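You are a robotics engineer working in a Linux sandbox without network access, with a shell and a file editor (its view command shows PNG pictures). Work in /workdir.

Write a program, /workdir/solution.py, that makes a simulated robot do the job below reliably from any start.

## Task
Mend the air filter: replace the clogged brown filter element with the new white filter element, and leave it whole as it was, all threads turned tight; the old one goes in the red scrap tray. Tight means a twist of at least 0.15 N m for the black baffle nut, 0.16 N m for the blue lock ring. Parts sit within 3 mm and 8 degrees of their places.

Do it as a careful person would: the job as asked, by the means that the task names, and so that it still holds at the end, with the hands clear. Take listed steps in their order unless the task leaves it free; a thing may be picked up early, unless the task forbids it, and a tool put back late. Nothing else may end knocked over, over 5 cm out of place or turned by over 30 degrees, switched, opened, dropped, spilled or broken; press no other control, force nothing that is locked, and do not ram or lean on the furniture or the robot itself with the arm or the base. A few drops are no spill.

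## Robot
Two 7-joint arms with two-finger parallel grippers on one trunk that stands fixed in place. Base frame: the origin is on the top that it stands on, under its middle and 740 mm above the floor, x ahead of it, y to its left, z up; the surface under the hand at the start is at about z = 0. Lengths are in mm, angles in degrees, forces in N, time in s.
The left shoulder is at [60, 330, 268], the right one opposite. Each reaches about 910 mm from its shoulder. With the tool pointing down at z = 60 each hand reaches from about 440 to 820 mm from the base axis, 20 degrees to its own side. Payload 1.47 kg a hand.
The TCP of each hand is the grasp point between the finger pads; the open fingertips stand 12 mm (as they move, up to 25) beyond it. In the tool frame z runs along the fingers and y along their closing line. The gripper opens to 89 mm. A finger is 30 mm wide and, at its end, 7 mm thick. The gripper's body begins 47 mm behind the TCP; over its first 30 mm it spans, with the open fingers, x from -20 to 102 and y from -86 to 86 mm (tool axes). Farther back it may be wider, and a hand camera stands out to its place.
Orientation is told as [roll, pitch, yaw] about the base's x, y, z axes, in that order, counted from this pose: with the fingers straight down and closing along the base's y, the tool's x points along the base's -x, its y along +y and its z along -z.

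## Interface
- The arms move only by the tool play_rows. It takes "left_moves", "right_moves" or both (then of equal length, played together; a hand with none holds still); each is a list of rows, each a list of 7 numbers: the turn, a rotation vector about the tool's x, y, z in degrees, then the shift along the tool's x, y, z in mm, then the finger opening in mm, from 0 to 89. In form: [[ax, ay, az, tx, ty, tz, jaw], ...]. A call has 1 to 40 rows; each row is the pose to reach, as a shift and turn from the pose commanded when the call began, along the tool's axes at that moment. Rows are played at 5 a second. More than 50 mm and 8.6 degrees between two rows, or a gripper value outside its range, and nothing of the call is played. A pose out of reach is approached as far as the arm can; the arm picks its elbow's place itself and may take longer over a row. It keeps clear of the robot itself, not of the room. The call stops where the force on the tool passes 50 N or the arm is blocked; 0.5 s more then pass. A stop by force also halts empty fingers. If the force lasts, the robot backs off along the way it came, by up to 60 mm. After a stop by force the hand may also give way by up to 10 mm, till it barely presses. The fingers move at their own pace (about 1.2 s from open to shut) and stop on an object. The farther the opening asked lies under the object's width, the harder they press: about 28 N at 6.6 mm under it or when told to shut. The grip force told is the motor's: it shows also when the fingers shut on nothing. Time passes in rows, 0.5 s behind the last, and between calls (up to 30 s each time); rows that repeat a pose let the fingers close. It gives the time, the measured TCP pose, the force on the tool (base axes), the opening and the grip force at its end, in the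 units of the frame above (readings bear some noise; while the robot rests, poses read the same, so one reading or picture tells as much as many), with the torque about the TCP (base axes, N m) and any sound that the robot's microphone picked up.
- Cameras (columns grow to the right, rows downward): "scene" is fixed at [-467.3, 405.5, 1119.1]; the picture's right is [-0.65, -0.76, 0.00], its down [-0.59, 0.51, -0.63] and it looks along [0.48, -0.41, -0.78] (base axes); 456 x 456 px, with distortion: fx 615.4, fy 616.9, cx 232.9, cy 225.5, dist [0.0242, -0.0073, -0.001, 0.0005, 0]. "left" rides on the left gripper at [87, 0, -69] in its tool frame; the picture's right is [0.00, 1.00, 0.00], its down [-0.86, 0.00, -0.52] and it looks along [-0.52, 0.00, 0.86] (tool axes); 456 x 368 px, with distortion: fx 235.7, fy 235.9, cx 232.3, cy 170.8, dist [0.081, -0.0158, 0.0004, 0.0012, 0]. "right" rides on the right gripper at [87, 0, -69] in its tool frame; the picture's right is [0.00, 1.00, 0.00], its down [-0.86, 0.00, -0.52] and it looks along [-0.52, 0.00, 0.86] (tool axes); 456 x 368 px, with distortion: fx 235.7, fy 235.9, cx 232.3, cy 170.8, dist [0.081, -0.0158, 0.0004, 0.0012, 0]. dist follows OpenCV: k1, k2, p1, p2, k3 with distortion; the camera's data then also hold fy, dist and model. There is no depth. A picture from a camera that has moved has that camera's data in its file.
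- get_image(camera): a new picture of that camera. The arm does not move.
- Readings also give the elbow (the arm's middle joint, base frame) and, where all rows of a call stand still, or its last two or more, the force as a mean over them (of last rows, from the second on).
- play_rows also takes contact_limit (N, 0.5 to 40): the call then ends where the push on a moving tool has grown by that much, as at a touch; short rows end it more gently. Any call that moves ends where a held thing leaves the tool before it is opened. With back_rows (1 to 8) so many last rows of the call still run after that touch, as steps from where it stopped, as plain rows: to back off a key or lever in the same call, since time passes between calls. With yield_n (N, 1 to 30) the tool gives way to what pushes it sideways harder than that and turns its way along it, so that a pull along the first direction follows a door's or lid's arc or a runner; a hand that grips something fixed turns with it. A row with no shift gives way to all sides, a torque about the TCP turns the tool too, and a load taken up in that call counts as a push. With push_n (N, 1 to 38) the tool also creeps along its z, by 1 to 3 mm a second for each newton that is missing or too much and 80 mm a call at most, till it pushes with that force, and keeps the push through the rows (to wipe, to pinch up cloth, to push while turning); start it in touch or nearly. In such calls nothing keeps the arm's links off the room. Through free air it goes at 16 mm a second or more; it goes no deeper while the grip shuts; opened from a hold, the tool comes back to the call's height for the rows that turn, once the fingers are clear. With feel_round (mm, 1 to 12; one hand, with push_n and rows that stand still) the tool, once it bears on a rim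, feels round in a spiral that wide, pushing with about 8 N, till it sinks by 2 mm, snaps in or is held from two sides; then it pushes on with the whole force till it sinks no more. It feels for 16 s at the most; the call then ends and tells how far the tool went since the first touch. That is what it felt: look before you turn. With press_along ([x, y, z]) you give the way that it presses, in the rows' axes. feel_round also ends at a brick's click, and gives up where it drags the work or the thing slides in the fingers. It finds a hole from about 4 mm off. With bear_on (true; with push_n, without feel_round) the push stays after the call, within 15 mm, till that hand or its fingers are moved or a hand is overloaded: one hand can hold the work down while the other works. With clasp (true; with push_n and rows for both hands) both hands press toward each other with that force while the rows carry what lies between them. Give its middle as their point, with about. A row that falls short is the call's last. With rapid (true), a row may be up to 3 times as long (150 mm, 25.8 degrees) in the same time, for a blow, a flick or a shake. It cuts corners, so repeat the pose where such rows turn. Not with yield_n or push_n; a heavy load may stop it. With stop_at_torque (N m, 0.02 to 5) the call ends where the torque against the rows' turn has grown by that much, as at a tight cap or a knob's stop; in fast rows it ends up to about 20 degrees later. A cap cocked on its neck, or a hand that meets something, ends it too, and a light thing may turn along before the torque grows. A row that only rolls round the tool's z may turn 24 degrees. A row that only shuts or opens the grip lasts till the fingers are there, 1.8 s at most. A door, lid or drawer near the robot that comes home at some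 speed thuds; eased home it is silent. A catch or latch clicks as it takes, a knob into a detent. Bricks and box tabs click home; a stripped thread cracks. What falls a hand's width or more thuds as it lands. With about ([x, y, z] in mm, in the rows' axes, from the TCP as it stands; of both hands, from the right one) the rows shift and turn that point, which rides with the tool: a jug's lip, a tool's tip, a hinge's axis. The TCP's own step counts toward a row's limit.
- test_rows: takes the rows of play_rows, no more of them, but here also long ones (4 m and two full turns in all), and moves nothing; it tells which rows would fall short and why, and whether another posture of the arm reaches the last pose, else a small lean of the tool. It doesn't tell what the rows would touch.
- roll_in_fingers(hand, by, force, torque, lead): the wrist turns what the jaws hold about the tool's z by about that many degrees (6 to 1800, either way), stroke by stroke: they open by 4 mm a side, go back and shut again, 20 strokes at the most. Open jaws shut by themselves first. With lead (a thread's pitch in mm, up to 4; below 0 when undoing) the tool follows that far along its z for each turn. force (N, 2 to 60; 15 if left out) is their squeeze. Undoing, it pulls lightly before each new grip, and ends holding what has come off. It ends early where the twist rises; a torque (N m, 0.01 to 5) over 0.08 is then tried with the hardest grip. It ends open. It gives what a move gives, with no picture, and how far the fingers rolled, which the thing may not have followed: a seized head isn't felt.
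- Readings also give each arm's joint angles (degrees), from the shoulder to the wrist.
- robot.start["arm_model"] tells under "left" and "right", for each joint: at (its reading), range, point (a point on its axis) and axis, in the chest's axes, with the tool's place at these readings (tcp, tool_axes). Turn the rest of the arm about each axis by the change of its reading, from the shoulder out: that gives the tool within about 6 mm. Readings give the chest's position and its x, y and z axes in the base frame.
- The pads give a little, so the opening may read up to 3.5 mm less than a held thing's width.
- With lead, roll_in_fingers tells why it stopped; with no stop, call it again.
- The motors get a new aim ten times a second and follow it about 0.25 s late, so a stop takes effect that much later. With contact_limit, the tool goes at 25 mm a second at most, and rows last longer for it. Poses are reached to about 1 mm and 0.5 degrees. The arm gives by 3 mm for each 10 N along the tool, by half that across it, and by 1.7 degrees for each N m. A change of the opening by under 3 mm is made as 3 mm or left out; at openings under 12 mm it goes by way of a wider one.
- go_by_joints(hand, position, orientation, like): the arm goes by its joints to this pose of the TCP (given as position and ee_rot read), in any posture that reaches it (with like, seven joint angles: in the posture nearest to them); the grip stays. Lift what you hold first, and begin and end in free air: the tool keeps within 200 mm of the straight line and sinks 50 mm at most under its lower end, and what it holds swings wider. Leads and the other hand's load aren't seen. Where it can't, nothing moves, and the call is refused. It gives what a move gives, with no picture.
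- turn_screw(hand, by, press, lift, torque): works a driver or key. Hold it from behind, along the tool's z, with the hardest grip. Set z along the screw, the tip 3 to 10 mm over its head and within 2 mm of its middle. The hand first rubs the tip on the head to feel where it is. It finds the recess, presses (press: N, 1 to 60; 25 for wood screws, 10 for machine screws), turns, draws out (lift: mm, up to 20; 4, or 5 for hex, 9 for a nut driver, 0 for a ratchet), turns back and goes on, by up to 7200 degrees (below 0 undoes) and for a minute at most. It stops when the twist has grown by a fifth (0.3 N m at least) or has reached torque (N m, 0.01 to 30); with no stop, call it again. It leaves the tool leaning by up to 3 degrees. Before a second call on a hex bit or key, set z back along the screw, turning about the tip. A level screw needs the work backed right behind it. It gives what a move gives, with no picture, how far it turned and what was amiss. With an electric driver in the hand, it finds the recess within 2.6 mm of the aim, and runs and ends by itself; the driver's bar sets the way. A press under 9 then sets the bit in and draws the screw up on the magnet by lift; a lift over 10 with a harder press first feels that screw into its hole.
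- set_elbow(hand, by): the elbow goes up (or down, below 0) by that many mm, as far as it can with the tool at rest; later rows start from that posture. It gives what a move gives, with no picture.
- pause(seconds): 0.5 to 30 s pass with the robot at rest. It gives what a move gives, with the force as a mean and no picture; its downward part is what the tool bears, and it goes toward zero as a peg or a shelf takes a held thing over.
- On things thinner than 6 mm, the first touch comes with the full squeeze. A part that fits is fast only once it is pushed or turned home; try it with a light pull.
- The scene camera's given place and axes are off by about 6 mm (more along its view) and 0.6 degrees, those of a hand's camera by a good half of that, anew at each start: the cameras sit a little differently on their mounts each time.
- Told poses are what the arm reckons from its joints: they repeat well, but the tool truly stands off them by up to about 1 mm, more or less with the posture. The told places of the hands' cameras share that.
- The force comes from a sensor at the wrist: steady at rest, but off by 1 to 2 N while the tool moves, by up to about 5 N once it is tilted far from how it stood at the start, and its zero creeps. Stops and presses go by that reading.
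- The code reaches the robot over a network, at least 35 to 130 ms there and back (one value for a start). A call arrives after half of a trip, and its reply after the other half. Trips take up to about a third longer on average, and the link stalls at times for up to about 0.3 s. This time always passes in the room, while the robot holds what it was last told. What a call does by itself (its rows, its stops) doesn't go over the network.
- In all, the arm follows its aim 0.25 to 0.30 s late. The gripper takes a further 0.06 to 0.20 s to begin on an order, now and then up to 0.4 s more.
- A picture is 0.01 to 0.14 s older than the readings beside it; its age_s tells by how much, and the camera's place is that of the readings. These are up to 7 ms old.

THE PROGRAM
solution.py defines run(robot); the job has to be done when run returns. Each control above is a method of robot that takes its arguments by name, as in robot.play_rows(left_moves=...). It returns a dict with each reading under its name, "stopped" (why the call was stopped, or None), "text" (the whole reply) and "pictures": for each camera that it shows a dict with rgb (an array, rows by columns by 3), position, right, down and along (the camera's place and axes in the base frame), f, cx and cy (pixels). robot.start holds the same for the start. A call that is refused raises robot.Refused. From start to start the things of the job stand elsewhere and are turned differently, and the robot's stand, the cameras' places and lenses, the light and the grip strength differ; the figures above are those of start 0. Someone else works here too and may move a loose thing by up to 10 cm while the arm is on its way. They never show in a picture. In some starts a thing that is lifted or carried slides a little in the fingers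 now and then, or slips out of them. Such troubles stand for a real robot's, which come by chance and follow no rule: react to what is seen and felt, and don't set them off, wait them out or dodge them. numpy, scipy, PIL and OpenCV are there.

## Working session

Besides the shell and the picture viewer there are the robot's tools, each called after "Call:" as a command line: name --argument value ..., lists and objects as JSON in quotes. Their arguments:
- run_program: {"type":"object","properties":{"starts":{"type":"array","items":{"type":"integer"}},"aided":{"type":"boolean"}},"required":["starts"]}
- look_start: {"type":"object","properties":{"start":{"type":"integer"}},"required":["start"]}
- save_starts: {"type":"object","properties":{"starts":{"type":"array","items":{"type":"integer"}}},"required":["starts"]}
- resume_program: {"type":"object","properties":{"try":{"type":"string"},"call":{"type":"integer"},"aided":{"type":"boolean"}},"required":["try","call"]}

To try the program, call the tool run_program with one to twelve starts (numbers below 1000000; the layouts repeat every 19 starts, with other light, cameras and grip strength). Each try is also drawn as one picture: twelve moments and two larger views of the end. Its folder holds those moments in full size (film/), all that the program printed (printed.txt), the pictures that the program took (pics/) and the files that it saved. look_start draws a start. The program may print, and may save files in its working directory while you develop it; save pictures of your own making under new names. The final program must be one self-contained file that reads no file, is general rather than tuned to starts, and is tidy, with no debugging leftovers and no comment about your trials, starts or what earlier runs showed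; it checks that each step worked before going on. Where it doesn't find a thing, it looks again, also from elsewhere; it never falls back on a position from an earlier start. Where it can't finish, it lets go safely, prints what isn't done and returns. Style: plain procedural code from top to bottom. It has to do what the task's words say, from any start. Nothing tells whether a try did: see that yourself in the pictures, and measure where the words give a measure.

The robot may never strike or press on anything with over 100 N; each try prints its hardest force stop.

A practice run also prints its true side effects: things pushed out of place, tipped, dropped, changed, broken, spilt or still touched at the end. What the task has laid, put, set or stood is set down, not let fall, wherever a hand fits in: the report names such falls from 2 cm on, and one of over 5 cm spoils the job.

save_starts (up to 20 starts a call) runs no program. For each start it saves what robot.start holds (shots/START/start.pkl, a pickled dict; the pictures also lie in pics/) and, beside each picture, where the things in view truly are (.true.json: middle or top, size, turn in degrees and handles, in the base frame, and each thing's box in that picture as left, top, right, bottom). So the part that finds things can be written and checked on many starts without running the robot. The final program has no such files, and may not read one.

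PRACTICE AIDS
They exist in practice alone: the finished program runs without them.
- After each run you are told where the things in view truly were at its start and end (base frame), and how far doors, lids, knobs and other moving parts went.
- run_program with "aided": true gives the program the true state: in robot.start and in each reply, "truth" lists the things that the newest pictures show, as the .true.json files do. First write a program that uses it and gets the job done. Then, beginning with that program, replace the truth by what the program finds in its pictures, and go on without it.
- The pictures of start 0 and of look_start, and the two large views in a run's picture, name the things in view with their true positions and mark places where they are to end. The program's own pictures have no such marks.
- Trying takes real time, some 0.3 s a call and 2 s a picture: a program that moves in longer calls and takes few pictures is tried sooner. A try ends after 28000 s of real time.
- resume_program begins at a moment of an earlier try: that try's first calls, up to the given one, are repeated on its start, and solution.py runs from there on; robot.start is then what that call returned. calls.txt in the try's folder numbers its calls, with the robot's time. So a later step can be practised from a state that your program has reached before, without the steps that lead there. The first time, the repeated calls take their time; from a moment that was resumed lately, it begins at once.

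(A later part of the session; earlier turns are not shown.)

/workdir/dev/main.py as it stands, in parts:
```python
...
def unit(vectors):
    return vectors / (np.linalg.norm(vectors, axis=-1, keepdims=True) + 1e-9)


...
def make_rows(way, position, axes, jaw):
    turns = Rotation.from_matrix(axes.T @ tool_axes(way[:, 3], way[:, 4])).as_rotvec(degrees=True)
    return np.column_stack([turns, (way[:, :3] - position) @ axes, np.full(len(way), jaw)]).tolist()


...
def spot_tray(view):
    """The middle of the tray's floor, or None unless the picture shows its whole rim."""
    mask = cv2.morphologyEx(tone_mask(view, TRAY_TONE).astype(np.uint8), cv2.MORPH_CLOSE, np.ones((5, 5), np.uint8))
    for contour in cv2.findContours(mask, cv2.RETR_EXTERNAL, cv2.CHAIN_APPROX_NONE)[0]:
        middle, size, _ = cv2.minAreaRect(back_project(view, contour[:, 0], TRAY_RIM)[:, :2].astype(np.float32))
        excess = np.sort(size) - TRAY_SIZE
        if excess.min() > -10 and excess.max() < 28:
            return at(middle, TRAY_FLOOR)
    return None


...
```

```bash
        belief = belief * (1.05 - np.exp(-(apart(towards, (0, 0)) / 0.9) ** 4))
        belief = belief * np.exp(min(np.linalg.norm(push), 2) * unit(towards) @ unit(push))
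        move(raised(job.pose, 6), 3)
    raise Trouble(f"the {part.name} does not go into its seat")


def transfer(part, deliver):
    """Takes the part from wherever it is and delivers it; tries again after a trouble."""
    for attempt in range(1, 4):
        try:
            if not job.held:
                pick_up(part)
            deliver(part)
            return
        except Trouble as trouble:
            if attempt == 3:
                raise
            print(f"Trying again: {trouble}.")


# ------------------------------------------------------------------------------------------------ threads

def thread_pose(thread, yaw, undone):
    """The pose that grips a thread's part when that is undone by so many degrees."""
    height = thread.height + thread.lead * np.clip(undone / 360, 0, thread.turns)
    return pose_of(at(job.axis, height) + thread.offset * direction(yaw), yaw, thread.pitch)


def thread_arc(thread, yaws, undone, turn=7.5):
    count = int(np.ceil(abs(yaws[1] - yaws[0]) / turn)) + 1
    return np.array([thread_pose(thread, *pair) for pair in zip(np.linspace(*yaws, count), np.linspace(*undone, count))])[1:]


def reach_for_thread(thread, yaw, undone):
    pose = thread_pose(thread, yaw, undone)
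    travel(raised(pose, filter_top() + 45 - pose[2]))
    set_jaw(thread.width + 11)
    move(raised(job.pose, -5))
    if feel(pose, 5, 8):
        raise Trouble(f"the fingers do not get down to the {thread.name}")


def grip_thread(thread):
    if not squeeze(thread.width):
        raise Trouble(f"the fingers did not get hold of the {thread.name}")


def unscrew(thread):
    """Turns the part loose, stroke by stroke, till a light pull lifts it. It stays lying on its thread."""
    low, high = thread.yaws
    reach_for_thread(thread, low, 0)
    for undone in range(high - low, int(360 * thread.turns) + 900, high - low):
        grip_thread(thread)
        follow(thread_arc(thread, (low, high), (undone - high + low, undone)))
        free = False
        if undone > 360 * thread.turns + 40:
            pose, rest = job.pose, read_force()
            follow(line(pose, raised(pose, 2.5), 1.3))
            free = rest[2] - read_force()[2] < 2
            follow(line(job.pose, pose, 1.3))
        set_jaw(thread.width + 11)
        if free:
            move(raised(job.pose, filter_top() + 45 - job.pose[2]), 15)
            return
        follow(thread_arc(thread, (high, low), (undone, undone)))
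        track(0.3)
    raise Trouble(f"the {thread.name} does not come loose")


def tighten(thread):
    """Turns the part home, till the twist has stopped two strokes in a row."""
    low, high = thread.yaws
    undone, stops = 360 * thread.turns, 0
    reach_for_thread(thread, high, undone)
    while stops < 2:
        if undone < -900:
            raise Trouble(f"the {thread.name} does not get tight")
        grip_thread(thread)
        way = thread_arc(thread, (high, low), (undone, undone - high + low), 7.5 if undone > 200 else 3.0)
        stops = stops + 1 if follow(raised(way, -0.5), stop_at_torque=thread.torque) else 0
        undone -= high - job.pose[3]
        set_jaw(thread.width + 11)
        if stops < 2:
            follow(thread_arc(thread, (job.pose[3], high + 0.01), (undone, undone)))
            track(0.3)
    move(raised(job.pose, filter_top() + 45 - job.pose[2]), 15)
    look()
    if undone > 180:
        raise Trouble(f"the {thread.name} jams before it is home")


# ------------------------------------------------------------------------------------------------ the job

def begin(robot):
    vars(job).clear()
    vars(job).update(robot=robot, reply=robot.start, pose=np.zeros(5), jaw=89.0, held=None, mount=np.zeros(6),
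                     axis=None, tray=None, room=np.full(MAP_POINTS.shape[:2], 500.0), ring_loose=False,
                     places={part.name: None for part in (GUARD, BOWL, NUT, OLD, NEW)}, last_known={}, seats={})
    adopt_measured_pose()


def run(robot):
    begin(robot)
    try:
        put_right_arm_away()
        survey()
        calibrate()
        unscrew(RING_THREAD)
        job.ring_loose = True
        transfer(GUARD, set_aside)
        transfer(BOWL, set_aside)
        unscrew(NUT_THREAD)
        transfer(NUT, set_aside)
        transfer(OLD, put_in_tray)
        transfer(NEW, insert)
        transfer(NUT, insert)
        tighten(NUT_THREAD)
        transfer(BOWL, insert)
        transfer(GUARD, insert)
        tighten(RING_THREAD)
        move(raised(job.pose, 80))
        print("Done.")
    except (Trouble, robot.Refused) as trouble:
        print(f"Not done: {trouble}.")
E
cat > dev/shim.py <<'E'


# ==== development shim ====
import pickle as _pickle, traceback as _tb
_D = Record(n=0, calls=0, depth=0, truth=None, log=None, stack=[])
np.set_printoptions(precision=2, suppress=True, linewidth=220)
def _say(*a):
    print('  ' * len(_D.stack) + ' '.join(str(x) for x in a), file=_D.log, flush=True)
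def _fmt(x):
    if isinstance(x, Record): return getattr(x, 'name', None) or (('view%d' % x.n) if hasattr(x, 'n') else '{' + ' '.join(k + '=' + _fmt(v) for k, v in vars(x).items()) + '}')
    if callable(x): return x.__name__
    if isinstance(x, (tuple, list)): return '(' + ', '.join(_fmt(y) for y in x) + ')' if len(x) < 7 else '[..]'
    if isinstance(x, np.ndarray) and x.size > 8: return 'arr'
    if isinstance(x, float): return '%.2f' % x
    return str(x)
_NAMES = {'bowl guard with the lock ring': 'guard', 'filter bowl': 'clear', 'baffle nut': 'nut', 'clogged element': 'brown', 'new element': 'white'}
def _truth(key):
    for t in _D.truth or []:
        if key in t['name']: return [t.get('centre'), t.get('tilt'), t.get('foot_top_z')]
class _Proxy:
    def __init__(s, robot): s.r = robot; s.start = robot.start; s.Refused = robot.Refused
    def __getattr__(s, name):
        def call(**kw):
            r = getattr(s.r, name)(**kw); _D.calls += 1
            if name == 'get_image':
                _D.n += 1; _D.truth = r.get('truth')
                _pickle.dump({'pic': r['pictures']['left'], 'r': {k: v for k, v in job.reply.items() if k not in ('pictures', 'truth')}, 'truth': _D.truth, 'mount': job.mount, 'axis': job.axis,
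                              'held': job.held and dict(vars(job.held), part=job.held.part.name), 'stack': list(_D.stack), 'ring_loose': getattr(job, 'ring_loose', None)}, open('%03d_%s.pkl' % (_D.n, _D.stack[-1].split()[0] if _D.stack else ''), 'wb'))
                _say('#%d picture %d' % (_D.calls, _D.n))
            elif name == 'test_rows':
                if 'every row is in reach' not in r['text']: _say('#%d test:' % _D.calls, r['text'][:160].replace('\n', ' '))
            else:
                extra = ' / '.join(l for l in r['text'].split('\n') if not l.startswith(('left_', 'right_', 'time_s', 'chest', 'left joints', 'right joints', 'head pan')))
                rows = kw.get('left_moves') or []
                _say('#%d' % _D.calls, name[:4], len(rows), 't', r['time_s'], r['left_position'], r['left_ee_rot'], 'F', r['left_contact_force'], 'T', r['left_torque'], 'w', r['left_gripper_width'], r['left_grasp_force'], extra[:150])
            return r
        return call
def _wrap(name):
    f = globals().get(name)
    if f is None: return
    def g(*a, **k):
        _say('>', name, *[_fmt(x) for x in a]); _D.stack.append(name + ' ' + ' '.join(_fmt(x) for x in a if isinstance(x, Record) and hasattr(x, 'name')))
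        try: r = f(*a, **k)
        except Trouble as e:
            _D.stack.pop(); _say('!', name, e); raise
        _D.stack.pop(); more = ''
        part = next((x for x in a if isinstance(x, Record) and hasattr(x, 'section')), job.held and job.held.part)
        if name in ('spot_part', 'see_grip', 'insert', 'put_in_tray', 'spot_lying', 'seated_height') and part: more = 'TRUTH %s' % _truth(_NAMES[part.name])
        if name == 'see_grip': more += ' held %s %.1f foot %s' % (job.held.foot, job.held.pitch, held_foot())
        if name in ('spot_tray', 'put_in_tray'): more += ' TRAY %s' % _truth('tray')
        if name == 'tighten': more = 'TRUTH ring %s nut %s' % (_truth('ring'), _truth('nut'))
        if name == 'calibrate': more = 'axis %s mount %s TRUTH %s' % (job.axis, job.mount, _truth('ring'))
        if r is not None or more: _say('<', name, _fmt(part) if part else '', _fmt(r), more)
        return r
    g.__name__ = name; globals()[name] = g
for _n in ('survey calibrate unscrew tighten transfer pick_up hover_over grip_pose see_grip find_again search spot_part spot_tray spot_lying free_spot set_aside put_in_tray insert lower_onto let_go travel stand_up seated_height locate').split(): _wrap(_n)
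_look = look
def look():
    v = _look(); v.n = _D.n; return v
_run = run
def run(robot):
    _D.log = open('log.txt', 'w'); _D.n = _D.calls = 0; _D.stack = []
    try: _run(_Proxy(robot))
    except Exception:
        _say(_tb.format_exc()); print(_tb.format_exc()[-600:])
E
cat > dev/ov.py <<'E'
import sys,pickle,glob,numpy as np,cv2
sys.path.insert(0,'/workdir/dev')
from PIL import Image
import main
from main import *
np.set_printoptions(precision=2,suppress=True,linewidth=200)
job.ring_loose=False
def load(f,mount=None):
    d=pickle.load(open(sorted(glob.glob(f))[0],'rb')); v=mount_view(make_view(d['pic']),d.get('mount',np.zeros(6)) if mount is None else mount); v.raw=d['pic']['rgb']; v.truth=d['truth']; v.r=d['r']; v.d=d
    job.reply=d['r']; v.position,v.tool=read_pose(); return v
def tr(v,name):
    for t in v.truth or []:
        if name in t['name']: return t
def overlay(v,pts,sc=4,half=60,centre=None):
    px=project(v,pts); c=(px.mean(0) if centre is None else np.array(centre)).astype(int)
    im=Image.fromarray(v.raw).crop((c[0]-half,c[1]-half,c[0]+half,c[1]+half)).point(lambda x:int(255*(x/255)**0.7)).resize((2*half*sc,2*half*sc),Image.BICUBIC)
    a=np.array(im)
    for p in (px-c+half+.5)*sc-.5: cv2.circle(a,tuple(int(round(x)) for x in p),1,(255,0,0),-1)
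    return a
def sheet(ims,cols,out='/tmp/m.png'):
    h=max(i.shape[0] for i in ims); w=max(i.shape[1] for i in ims); W=np.zeros((h*((len(ims)+cols-1)//cols),w*cols,3),np.uint8)
    for k,i in enumerate(ims): W[k//cols*h:k//cols*h+i.shape[0],k%cols*w:k%cols*w+i.shape[1]]=i
    Image.fromarray(W).save(out)
E
cat > dev/t7.py <<'E'
from ov import *
import time
ims=[]
for d in sorted(glob.glob('/workdir/runs/02[23]_start*')):
    out=[]; views=[]; begin(Record(start=pickle.load(open(glob.glob(d+'/*survey0.pkl')[0],'rb'))['r'])); t0=time.time()
    for k in range(3):
        v=load(d+f'/*survey{k}.pkl'); views.append(v)
        for name,p in (('ring',spot_part(v,GUARD,61,apron=90)),('white',spot_part(v,NEW,0,apron=32)),('tray',spot_tray(v))):
            t=tr(v,name); out.append('%s:%s'%(name[0],'--' if p is None else '%2.0f'%apart(p,t['centre']) if t else 'FP'))
            if name=='ring' and job.axis is None: job.axis=p
            if name=='white' and job.places[NEW.name] is None: job.places[NEW.name]=p
            if name=='tray' and job.tray is None: job.tray=p
        out.append('|')
    print(d[-2:],*out,round(time.time()-t0,1))
    try:
        map_clutter(views); set_filter_axis(job.axis); im=np.dstack([np.clip(job.room+60*(job.room>0),0,255).astype(np.uint8)]*3).copy()
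        P=lambda p:(int((p[1]+600)/4),int((p[0]+100)/4))
        for part in (GUARD,BOWL,NUT):
            job.held=Record(part=part,foot=np.array([0,0,part.grip]),pitch=0); job.places[part.name]=None; f,y=free_spot(part); job.places[part.name]=f
            cv2.line(im,P(f),P(f-100*direction(y)),(0,255,0))
        job.held=None; job.places[OLD.name]=job.tray; main.in_reach=lambda w:True; g=grip_pose(NEW,job.places[NEW.name]); cv2.line(im,P(g),P(g[:3]-100*direction(g[3])),(255,255,0))
        print('    ',g,clearance(g[None],45,NEW),[job.places[p.name][:2] for p in (GUARD,BOWL,NUT)])
        for o in obstacles(): cv2.circle(im,P(o),int(o[2]/4),(255,0,0))
        ims.append(im)
    except Exception as e: print('   ',repr(e))
sheet(ims,5)
E
cd dev; python3 t7.py
```

```text
19 r: 8 w: 6 t:12 | r: 6 w: 6 t: 8 | r: 6 w: 6 t:FP | 1.2
     [253.3  -99.24  44.   240.     0.  ] [11.96] [array([305.,  65.]), array([260., 170.]), array([395.,  95.])]
20 r: 0 w: 2 t:FP | r: 3 w: 3 t: 2 | r: 3 w: 3 t: 2 | 1.1
     [ 120.47 -111.42   44.    180.      0.  ] [-0.44] [array([200., -10.]), array([275.,  50.]), array([140.,  95.])]
21 r: 3 w: 4 t:FP | r: 4 w: 4 t: 4 | r: 4 w: 4 t: 4 | 1.1
     [270.27  64.27  44.   225.     0.  ] [38.84] [array([140.,  65.]), array([410.,  50.]), array([200., 140.])]
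22 r: 2 w: 2 t: 9 | r: 5 w: 3 t: 2 | r: 5 w: 3 t: 3 | 1.3
     [117.35 -53.09  44.   150.     0.  ] [10.06] [array([275., -40.]), array([425., 125.]), array([140.,  80.])]
23 r: 9 w:11 t:-- | r:12 w:12 t: 9 | r:12 w:13 t: 8 | 1.2
     [ 223.54 -187.1    44.    120.      0.  ] [20.57] [array([230., -10.]), array([140.,  65.]), array([230.,  95.])]
24 r: 5 w: 5 t: 4 | r: 6 w: 5 t:FP | r: 6 w: 6 t:FP | 1.2
     [103.86 -46.47  43.59 150.   -15.  ] [16.38] [array([215.,  20.]), array([320.,  20.]), array([245., 110.])]
25 r: 3 w: 3 t:-- | r: 3 w: 2 t: 5 | r: 4 w: 3 t: 5 | 1.1
     [180.99  45.95  44.   225.     0.  ] [20.13] [array([305., 110.]), array([410., 125.]), array([185., 140.])]
26 r: 4 w: 5 t: 3 | r: 6 w: 7 t: 4 | r: 6 w:-- t: 5 | 1.1
     [ 175.72 -281.62   43.59  240.    -15.  ] [18.09] [array([230., -40.]), array([350.,  65.]), array([455.,  65.])]
27 r: 8 w: 9 t:FP | r:10 w: 9 t: 9 | r:-- w:10 t: 8 | 1.0
     [131.15 -60.84  43.59 135.   -15.  ] [24.54] [array([245.,  20.]), array([140.,  80.]), array([350.,  35.])]
28 r: 5 w: 2 t:FP | r: 6 w: 2 t: 3 | r: 7 w: 5 t: 5 | 1.2
     [236.75  55.41  44.   225.     0.  ] [42.] [array([275., -85.]), array([170., -70.]), array([365.,   5.])]
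29 r: 7 w: 7 t:FP | r:11 w:10 t: 8 | r:12 w:11 t: 8 | 1.1
     [ 284.43 -153.3    44.    225.      0.  ] [10.6] [array([185., -25.]), array([290., -10.]), array([185.,  80.])]
30 r: 3 w: 4 t: 5 | r: 5 w: 7 t: 6 | r: 5 w: 2 t:FP | 1.2
     [376.82 118.21  44.   225.     0.  ] [38.43] [array([305., -70.]), array([260., 185.]), array([305.,  20.])]
31 r: 1 w: 2 t:-- | r: 1 w: 1 t: 3 | r: 1 w: 2 t: 2 | 1.2
     [175.3  -55.16  44.   135.     0.  ] [17.51] [array([305., -40.]), array([230.,  65.]), array([395., -10.])]
32 r: 2 w: 1 t: 5 | r: 3 w: 2 t: 1 | r: 4 w: 2 t: 2 | 1.5
     [263.01 -67.08  44.   225.     0.  ] [38.87] [array([350.,  95.]), array([455.,  95.]), array([170., -55.])]
33 r: 4 w: 6 t:FP | r: 4 w: 6 t: 5 | r: 3 w: 5 t: 5 | 1.4
     [266.11  -5.58  44.   225.     0.  ] [49.58] [array([140.,  65.]), array([215., 125.]), array([185., -55.])]
34 r: 4 w: 6 t:FP | r:59 w:10 t: 6 | r: 4 w: 4 t: 5 | 1.3
     [263.67  10.45  44.   225.     0.  ] [43.13] [array([ 290., -115.]), array([155., -70.]), array([140.,  65.])]
35 r: 6 w: 5 t:-- | r:38 w: 7 t: 9 | r:11 w: 8 t: 7 | 1.4
     [330.11 -52.36  44.   225.     0.  ] [40.8] [array([200., -70.]), array([185.,  35.]), array([ 305., -130.])]
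36 r: 0 w: 2 t:FP | r: 4 w:-- t: 1 | r:-- w:-- t: 2 | 1.4
     [ 229.86 -299.58   44.    195.      0.  ] [19.48] [array([ 230., -100.]), array([140., -70.]), array([260., -10.])]
37 r: 7 w:10 t:-- | r: 8 w: 8 t: 6 | r: 8 w: 8 t: 8 | 1.5
     [242.53 -46.06  44.   210.     0.  ] [29.] [array([155.,  50.]), array([275.,  80.]), array([350., -25.])]
```

View /tmp/m.png

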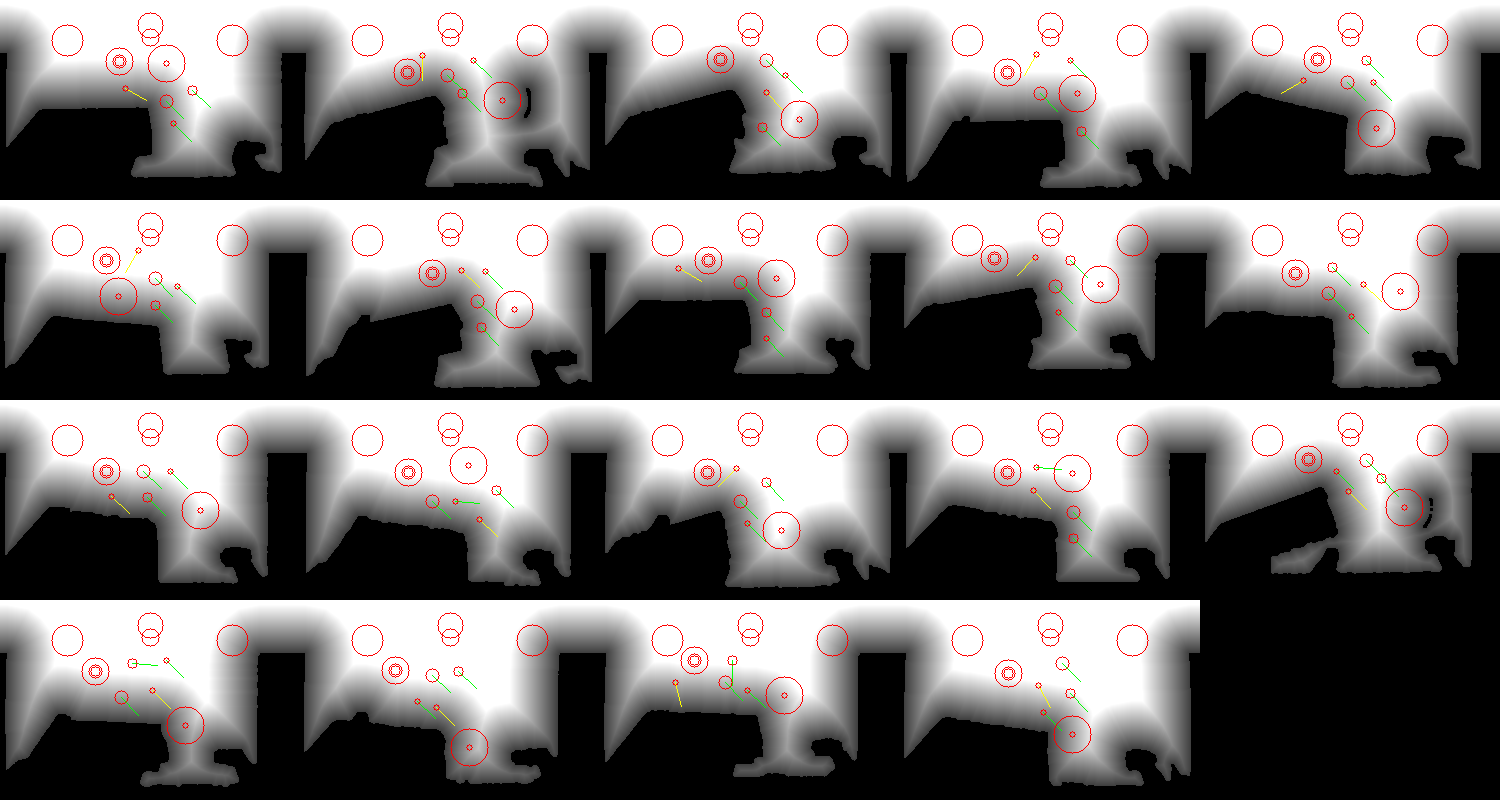

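```bash
cd /workdir; python3 - <<'E'
s=open('dev/main.py').read()
s=s.replace("""        if excess.min() > -10 and excess.max() < 28:
""","""        inside = contour.min() > 1 and (contour.max(0) < np.array(mask.shape[::-1]) - 2).all()
        if inside and excess.min() > -10 and excess.max() < 28:
""")
open('dev/main.py','w').write(s)
E
cat > mk.sh <<'E'
#!/bin/sh
cd /workdir; cat dev/main.py dev/shim.py > solution.py; python3 -m py_compile solution.py; python3 -m pyflakes dev/main.py 2>/dev/null
E
chmod +x mk.sh; ./mk.sh
```

```text
(no output)
```

Call:
run_program --starts '[2]' --aided true

```text
start 2: the program ran to its end; ended at 20 s after 19 calls; force stops 0; side effects: none; picture: runs/025_start2/film.png
truly, at the start (base frame, mm): new white filter element middle [274.0, 62.0, 18.0], turned -33.0 degrees; clear filter bowl middle [140.0, -120.0, 95.0], turned -90.0 degrees; grey bowl guard middle [140.0, -120.0, 90.0], turned -90.0 degrees; black baffle nut middle [140.0, -120.0, 95.0], turned -90.0 degrees; blue lock ring middle [140.0, -120.0, 61.0], turned -90.0 degrees; scrap top [386.0, 202.0, 4.0], turned -121.0 degrees; leaflet middle [406.0, -256.0, 133.0], turned -75.0 degrees; red scrap tray middle [386.0, 202.0, 18.0], turned -121.0 degrees
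truly, at the end (base frame, mm): new white filter element middle [274.0, 62.0, 18.0], turned -33.0 degrees; blue lock ring middle [140.0, -120.0, 61.0], turned -90.0 degrees; scrap top [386.0, 202.0, 4.0], turned -121.0 degrees; red scrap tray middle [386.0, 202.0, 18.0], turned -121.0 degrees
Not done: there is no way to [ 143. -120.  200.  262.    0.].
```

```bash
cd /workdir; cut -c1-250 runs/025_start2/log.txt
```

```text
#1 play 0 t 2.6 [369.1, 131.1, 402.2] [0.1, 0.0, 0.0] F [0.0, 0.3, 0.0] T [-0.04, -0.01, 0.0] w 88.8 0.1 
#2 go_b 0 t 8.5 [369.1, 131.0, 402.1] [0.1, 0.0, 0.0] F [-0.1, 0.1, 0.1] T [-0.02, -0.02, 0.0] w 88.8 0.1 
> survey
  > travel [ 300. -130.  380.    0.   30.]
    #4 play 8 t 10.9 [300.0, -130.5, 402.6] [-0.1, 29.9, -0.2] F [0.2, -0.1, 0.1] T [0.01, 0.0, -0.01] w 88.8 0.0 
    #5 play 2 t 12.0 [300.5, -130.0, 379.8] [-0.2, 30.0, -0.2] F [-0.1, -0.1, 0.3] T [0.01, -0.05, -0.02] w 88.8 0.0 
  #6 picture 1
  > spot_part view1 bowl guard with the lock ring 61
  < spot_part bowl guard with the lock ring [ 142.83 -120.15   61.  ] TRUTH [[140.0, -120.0, 90.0], 0, [61.0, 119.0]]
  > spot_part view1 new element 0
  < spot_part new element [273.91  63.09   0.  ] TRUTH [[274.0, 62.0, 18.0], 0, [0.0, 36.0]]
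  > spot_tray view1
  < spot_tray  None  TRAY None
  > travel [330. 130. 380.   0.  30.]
    #8 play 8 t 15.2 [329.8, 130.6, 380.7] [-0.3, 30.0, -0.2] F [0.1, 0.1, 0.2] T [-0.02, -0.01, -0.01] w 88.8 0.1 
    #9 play 1 t 16.1 [330.0, 130.2, 380.6] [-0.2, 30.0, -0.1] F [-0.1, 0.1, 0.0] T [-0.02, -0.03, 0.0] w 88.8 0.1 
  #10 picture 2
  > spot_tray view2
  < spot_tray  [385.6  202.65   4.  ]  TRAY [[386.0, 202.0, 18.0], 0, [0.0, 35.0]]
  > travel [300. 110. 330.   0.   0.]
    #12 play 4 t 17.8 [300.1, 109.6, 380.4] [0.1, -0.1, -0.1] F [0.1, 0.0, 0.5] T [0.0, 0.01, 0.0] w 88.8 0.0 
    #13 play 3 t 19.1 [299.8, 109.6, 330.6] [0.1, -0.1, -0.1] F [-0.1, 0.1, 0.1] T [-0.02, 0.0, 0.0] w 88.8 0.1 
  #14 picture 3
> calibrate
  > travel [ 142.83 -120.15  200.    262.      0.  ]
    #15 test: left hand would fall short: row 25, 26, 27, 28, 29, 30, 31, 32, 33 (row 25: joint 1, 7 at its end (1 is at the shoulder); short by 3.0 mm and 58.0 degrees; anot
    #16 test: left hand would fall short: row 27, 28, 29, 30, 31, 32, 33 (row 27: joint 1, 7 at its end (1 is at the shoulder); short by 1.0 mm and 57.0 degrees; another post
    #17 test: left hand would fall short: row 25, 26, 27, 28, 29, 30, 31 (row 25: joint 1, 7 at its end (1 is at the shoulder); short by 2.0 mm and 45.0 degrees; another post
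    #18 test: left hand would fall short: row 29, 30, 31, 32, 33, 34, 35, 36 (row 29: joint 1, 7 at its end (1 is at the shoulder); short by 1.0 mm and 66.0 degrees; another 
    #19 test: left hand would fall short: row 24, 25, 26, 27, 28, 29 (row 24: joint 1, 7 at its end (1 is at the shoulder); short by 1.0 mm and 47.0 degrees; another posture 
  ! travel there is no way to [ 143. -120.  200.  262.    0.]
! calibrate there is no way to [ 143. -120.  200.  262.    0.]
```

```bash
cd /workdir; python3 - <<'E'
s=open('dev/main.py').read()
s=s.replace("""    return np.column_stack([turns, (way[:, :3] - position)""","""    for i in range(1, len(turns)):
        if np.linalg.norm(turns[i] - turns[i - 1]) > 180:
            turns[i] -= 360 * unit(turns[i])
    return np.column_stack([turns, (way[:, :3] - position)""")
open('dev/main.py','w').write(s)
E
./mk.sh
```

```text
(no output)
```

Call:
run_program --starts '[2]' --aided true

```text
start 2: the program ran to its end; ended at 1048 s after 555 calls; force stops 0; side effects: none; picture: runs/026_start2/film.png
truly, at the start (base frame, mm): new white filter element middle [274.0, 62.0, 18.0], turned -33.0 degrees; clear filter bowl middle [140.0, -120.0, 95.0], turned -90.0 degrees; grey bowl guard middle [140.0, -120.0, 90.0], turned -90.0 degrees; black baffle nut middle [140.0, -120.0, 95.0], turned -90.0 degrees; blue lock ring middle [140.0, -120.0, 61.0], turned -90.0 degrees; scrap top [386.0, 202.0, 4.0], turned -121.0 degrees; leaflet middle [406.0, -256.0, 133.0], turned -75.0 degrees; red scrap tray middle [386.0, 202.0, 18.0], turned -121.0 degrees
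truly, at the end (base frame, mm): clear filter bowl middle [140.0, -120.0, 95.0], turned -90.0 degrees; grey bowl guard middle [140.0, -121.0, 90.0], turned -89.0 degrees; black baffle nut middle [140.0, -120.0, 95.0], turned 45.0 degrees; blue lock ring middle [140.0, -120.0, 61.0], turned -17.0 degrees; clogged brown filter element middle [384.0, 200.0, 22.0], turned 45.0 degrees; scrap top [386.0, 202.0, 4.0], turned -121.0 degrees; leaflet middle [406.0, -256.0, 133.0], turned -75.0 degrees
Done.
```

```bash
cd /workdir; grep -E '^ *(<|!)' runs/026_start2/log.txt | cut -c1-230; grep -E 'stopped|touch|contact' runs/026_start2/log.txt | sed 's/^ *//' | cut -c1-260
```

```text
  < spot_part bowl guard with the lock ring [ 142.77 -119.75   61.  ] TRUTH [[140.0, -120.0, 90.0], 0, [61.0, 119.0]]
  < spot_part new element [273.81  63.11   0.  ] TRUTH [[274.0, 62.0, 18.0], 0, [0.0, 36.0]]
  < spot_tray  None  TRAY None
  < spot_tray  [385.23 202.84   4.  ]  TRAY [[386.0, 202.0, 18.0], 0, [0.0, 35.0]]
< calibrate  None axis [ 140.17 -120.25    0.  ] mount [ 2.04 -0.56 -2.18 -0.14 -0.5   0.43] TRUTH [[140.0, -120.0, 61.0], 0, [53.0, 69.0]]
      < grip_pose bowl guard with the lock ring [ 140.17 -120.25  112.    225.      0.  ] 
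    < hover_over bowl guard with the lock ring [ 140.17 -120.25  112.    225.      0.  ] 
    < see_grip bowl guard with the lock ring ([ 0.02  0.38 50.1 ], 0.41, 0.62) TRUTH [[140.0, -120.0, 90.0], 0, [61.0, 119.0]] held [-0.27 -0.   50.6 ] 0.0 foot [ 140.25 -120.33   61.  ]
    < free_spot bowl guard with the lock ring ([140.  65.   0.], 225.00) 
      < see_grip bowl guard with the lock ring ([ 0.72  0.42 49.73], -0.05, 0.67) TRUTH [[140.0, 65.0, 43.0], 0, [14.0, 72.0]] held [-0.27 -0.   50.6 ] 0.0 foot [139.51  65.19  13.4 ]
    < let_go  [140.25  64.35  -0.1 ] 
    < spot_part bowl guard with the lock ring [140.77  64.63   0.  ] TRUTH [[141.0, 64.0, 29.0], 0, [0.0, 58.0]]
      < grip_pose filter bowl [ 140.17 -120.25  115.    225.      0.  ] 
    < hover_over filter bowl [ 140.17 -120.25  115.    225.      0.  ] 
    < see_grip filter bowl ([-2.33  0.53 64.14], -0.44, 0.63) TRUTH [[140.0, -120.0, 95.0], 0, [52.0, 138.0]] held [-0.09  0.   63.  ] 0.0 foot [ 139.78 -119.86   52.  ]
    < free_spot filter bowl ([410.  50.   0.], 225.00) 
      < see_grip filter bowl ([-1.28  0.13 63.48], -0.08, 0.51) TRUTH [[411.0, 50.0, 58.0], 0, [15.0, 101.0]] held [-0.09  0.   63.  ] 0.0 foot [410.09  49.94  14.9 ]
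    < let_go  [410.32  50.42  -0.4 ] 
    < spot_part filter bowl [410.53  50.07   0.  ] TRUTH [[411.0, 50.0, 43.0], 0, [0.0, 86.0]]
      < grip_pose baffle nut [ 140.17 -120.25  121.7   225.      0.  ] 
    < hover_over baffle nut [ 140.17 -120.25  121.7   225.      0.  ] 
    < see_grip baffle nut ([-0.7   0.13 27.03], 4.93, 0.67) TRUTH [[140.0, -120.0, 101.0], 0, [94.0, 108.0]] held [ 0.25  0.   26.9 ] 0.0 foot [ 140.11 -120.19   94.2 ]
    < free_spot baffle nut ([230. -10.   0.], 265.00) 
      < see_grip baffle nut ([-0.71  0.12 27.25], 4.01, 0.66) TRUTH [[230.0, -10.0, 20.0], 0, [13.0, 27.0]] held [ 0.25  0.   26.9 ] 0.0 foot [229.42  -9.49  13.1 ]
    < let_go  [230.57 -10.5    0.3 ] 
    < spot_part baffle nut [230.26 -11.38   0.  ] TRUTH [[230.0, -11.0, 7.0], 0, [0.0, 15.0]]
      < grip_pose clogged element [ 140.17 -120.25   96.    225.      0.  ] 
    < hover_over clogged element [ 140.17 -120.25   96.    225.      0.  ] 
    < see_grip clogged element ([-1.03  0.4  44.24], 0.40, 0.71) TRUTH [[140.0, -120.0, 70.0], 0, [52.0, 88.0]] held [-0.34  0.   43.7 ] 0.0 foot [ 140.1  -120.19   52.  ]
      < spot_tray clogged element None  TRAY [[386.0, 202.0, 18.0], 0, [0.0, 35.0]]
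      < spot_tray clogged element None  TRAY None
      < spot_tray clogged element None  TRAY [[386.0, 202.0, 18.0], 0, [0.0, 35.0]]
      < spot_tray clogged element [383.61 199.52   4.  ]  TRAY [[386.0, 202.0, 18.0], 0, [0.0, 35.0]]
    < search clogged element [383.61 199.52   4.  ] 
      < see_grip clogged element ([-0.04 -0.32 43.29], 1.26, 0.67) TRUTH [[384.0, 200.0, 37.0], 1, [19.0, 55.0]] held [-0.34  0.   43.7 ] 0.0 foot [384.02 200.21  18.4 ]
    < let_go  [383.89 199.9    3.4 ] 
  < put_in_tray clogged element None TRUTH [[384.0, 200.0, 22.0], 0, [4.0, 40.0]] TRAY [[386.0, 202.0, 18.0], 0, [0.0, 35.0]]
      < grip_pose new element [273.81  63.11  44.   225.     0.  ] 
      < spot_part new element [274.08  62.25   0.  ] TRUTH [[274.0, 62.0, 18.0], 0, [0.0, 36.0]]
    < hover_over new element [274.08  62.25  44.   225.     0.  ] 
    < see_grip new element ([-1.33  0.13 44.59], 1.28, 0.59) TRUTH [[274.0, 62.0, 18.0], 0, [0.0, 36.0]] held [-0.27  0.   44.1 ] 0.0 foot [274.02  62.31  -0.  ]
    < see_grip new element ([-1.47  0.66 45.9 ], -0.64, 0.57) TRUTH [[140.0, -120.0, 128.0], 0, [110.0, 146.0]] held [-0.27  0.   44.1 ] 0.0 foot [ 139.82 -119.49  110.3 ]
    < let_go  [ 140.02 -120.49   52.3 ] 
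  < insert new element None TRUTH [[140.0, -121.0, 70.0], 0, [52.0, 88.0]]
      < grip_pose baffle nut [230.26 -11.38  27.5  255.     0.  ] 
      < spot_part baffle nut [230.29 -11.06  -0.  ] TRUTH [[230.0, -11.0, 7.0], 0, [0.0, 15.0]]
    < hover_over baffle nut [230.29 -11.06  27.5  255.     0.  ] 
    < see_grip baffle nut ([ 0.62  0.25 26.15], 0.71, 0.63) TRUTH [[230.0, -11.0, 7.0], 0, [0.0, 15.0]] held [-0.1  0.  27.4] 0.0 foot [229.72 -10.91  -0.  ]
    < see_grip baffle nut ([ 0.37  0.19 26.55], 0.44, 0.71) TRUTH [[140.0, -120.0, 119.0], 0, [111.0, 126.0]] held [-0.1  0.  27.4] 0.0 foot [ 140.09 -120.24  111.2 ]
    < let_go  [ 139.8  -120.24   94.1 ] 
  < insert baffle nut None TRUTH [[140.0, -120.0, 101.0], 0, [94.0, 108.0]]
< tighten  None TRUTH ring [[140.0, 65.0, 8.0], 0, [0.0, 16.0]] nut [[140.0, -120.0, 95.0], 0, [88.0, 102.0]]
      < grip_pose filter bowl [410.53  50.07  63.   225.     0.  ] 
      < spot_part filter bowl [410.5   49.73   0.  ] TRUTH [[411.0, 50.0, 43.0], 0, [0.0, 86.0]]
    < hover_over filter bowl [410.5   49.73  63.   225.     0.  ] 
    < see_grip filter bowl ([-2.87  0.3  65.31], -0.58, 0.51) TRUTH [[412.0, 50.0, 43.0], 0, [0.0, 86.0]] held [-0.23 -0.   63.2 ] 0.0 foot [410.95  49.28   0.  ]
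    < see_grip filter bowl ([-0.16  0.16 63.87], -1.32, 0.49) TRUTH [[141.0, -120.0, 158.0], 0, [115.0, 201.0]] held [-0.23 -0.   63.2 ] 0.0 foot [ 140.72 -120.08  114.4 ]
    < let_go  [ 140.52 -120.48   52.  ] 
  < insert filter bowl None TRUTH [[141.0, -120.0, 95.0], 0, [52.0, 138.0]]
      < grip_pose bowl guard with the lock ring [140.77  64.63  51.   225.     0.  ] 
      < spot_part bowl guard with the lock ring [140.6   64.58   0.  ] TRUTH [[141.0, 64.0, 29.0], 0, [0.0, 58.0]]
    < hover_over bowl guard with the lock ring [140.6   64.58  51.   225.     0.  ] 
    < see_grip bowl guard with the lock ring ([ 0.85  0.25 50.87], 0.03, 0.66) TRUTH [[141.0, 64.0, 29.0], 0, [0.0, 58.0]] held [ 0.5 -0.  51.2] 0.0 foot [140.93  64.26  -0.  ]
    < see_grip bowl guard with the lock ring ([ 0.47  0.25 50.98], 0.13, 0.69) TRUTH [[141.0, -120.0, 188.0], 0, [159.0, 217.0]] held [ 0.5 -0.  51.2] 0.0 foot [ 141.12 -120.23  158.8 ]
    < let_go  [ 139.96 -121.     61.6 ] 
  < insert bowl guard with the lock ring None TRUTH [[140.0, -121.0, 90.0], 1, [61.0, 119.0]]
< tighten  None TRUTH ring [[140.0, -120.0, 61.0], 0, [53.0, 69.0]] nut [[140.0, -120.0, 95.0], 0, [88.0, 102.0]]
#107 play 15 t 176.2 [140.5, 64.6, 50.5] [0.0, -0.1, -134.7] F [0.0, 0.0, 0.4] T [0.03, -0.03, 0.01] w 44.8 27.4 stopped in row 12 (left hand): the force on the tool changed by as much as was asked; the commanded pose now lies on the row's line, as far along a
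#128 play 15 t 206.7 [410.3, 50.4, 62.6] [0.0, 0.1, -134.9] F [0.2, 0.2, 0.9] T [0.0, 0.07, 0.0] w 38.0 27.0 stopped in row 12 (left hand): the force on the tool changed by as much as was asked; the commanded pose now lies on the row's line, as far along as t
#258 play 15 t 485.7 [230.6, -10.7, 27.2] [-0.1, -0.1, -95.2] F [0.4, -0.1, 0.5] T [0.0, 0.04, 0.0] w 29.6 27.7 stopped in row 12 (left hand): the force on the tool changed by as much as was asked; the commanded pose now lies on the row's line, as far along as
#297 play 15 t 536.0 [383.7, 199.9, 47.1] [0.0, 0.2, 0.1] F [0.3, 0.1, 0.7] T [-0.02, 0.03, 0.0] w 24.4 27.6 stopped in row 12 (left hand): the force on the tool changed by as much as was asked; the commanded pose now lies on the row's line, as far along as t
#321 play 12 t 574.0 [140.1, -120.3, 96.4] [0.1, 0.1, -135.2] F [0.1, -0.1, 0.9] T [0.01, 0.06, 0.01] w 24.4 27.3 stopped in row 10 (left hand): the force on the tool changed by as much as was asked; the commanded pose now lies on the row's line, as far along 
#344 play 18 t 599.6 [139.7, -120.2, 121.5] [0.2, 0.3, -135.0] F [0.0, 0.1, 0.6] T [0.0, 0.07, 0.03] w 30.0 27.5 stopped in row 15 (left hand): the force on the tool changed by as much as was asked; the commanded pose now lies on the row's line, as far along a
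#448 play 31 t 840.8 [140.1, -119.8, 115.2] [-0.2, -0.2, -167.0] F [0.9, 0.1, 0.1] T [-0.01, 0.07, -0.22] w 29.2 25.6 stopped in row 24 (left hand): the torque grew by the amount asked; the commanded pose is now the measured one
#452 play 31 t 847.3 [140.3, -119.8, 115.7] [0.0, 0.1, -99.1] F [1.2, -0.4, -0.1] T [0.04, 0.23, -0.2] w 29.2 26.6 stopped in row 3 (left hand): the torque grew by the amount asked; the commanded pose is now the measured one
#475 play 16 t 884.8 [140.6, -120.4, 115.2] [0.0, 0.1, -135.1] F [-0.2, 0.0, 0.1] T [-0.02, 0.01, 0.01] w 38.0 27.1 stopped in row 14 (left hand): the force on the tool changed by as much as was asked; the commanded pose now lies on the row's line, as far alon
#499 play 5 t 927.5 [139.6, -121.1, 112.8] [0.2, -0.2, -135.0] F [-0.1, 0.1, 0.2] T [0.02, 0.02, 0.01] w 44.4 27.3 stopped in row 2 (left hand): the force on the tool changed by as much as was asked; the commanded pose now lies on the row's line, as far along 
#547 play 27 t 1038.5 [143.1, -114.2, 80.3] [0.0, 30.0, 61.0] F [0.2, 0.8, 0.3] T [-0.05, 0.08, -0.16] w 56.8 25.4 stopped in row 4 (left hand): the torque grew by the amount asked; the commanded pose is now the measured one
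#551 play 27 t 1043.1 [141.9, -114.0, 80.5] [0.0, 30.2, 69.1] F [0.4, -2.0, -0.5] T [-0.05, 0.07, -0.28] w 57.6 26.6 stopped in row 2 (left hand): the torque grew by the amount asked; the commanded pose is now the measured one
```

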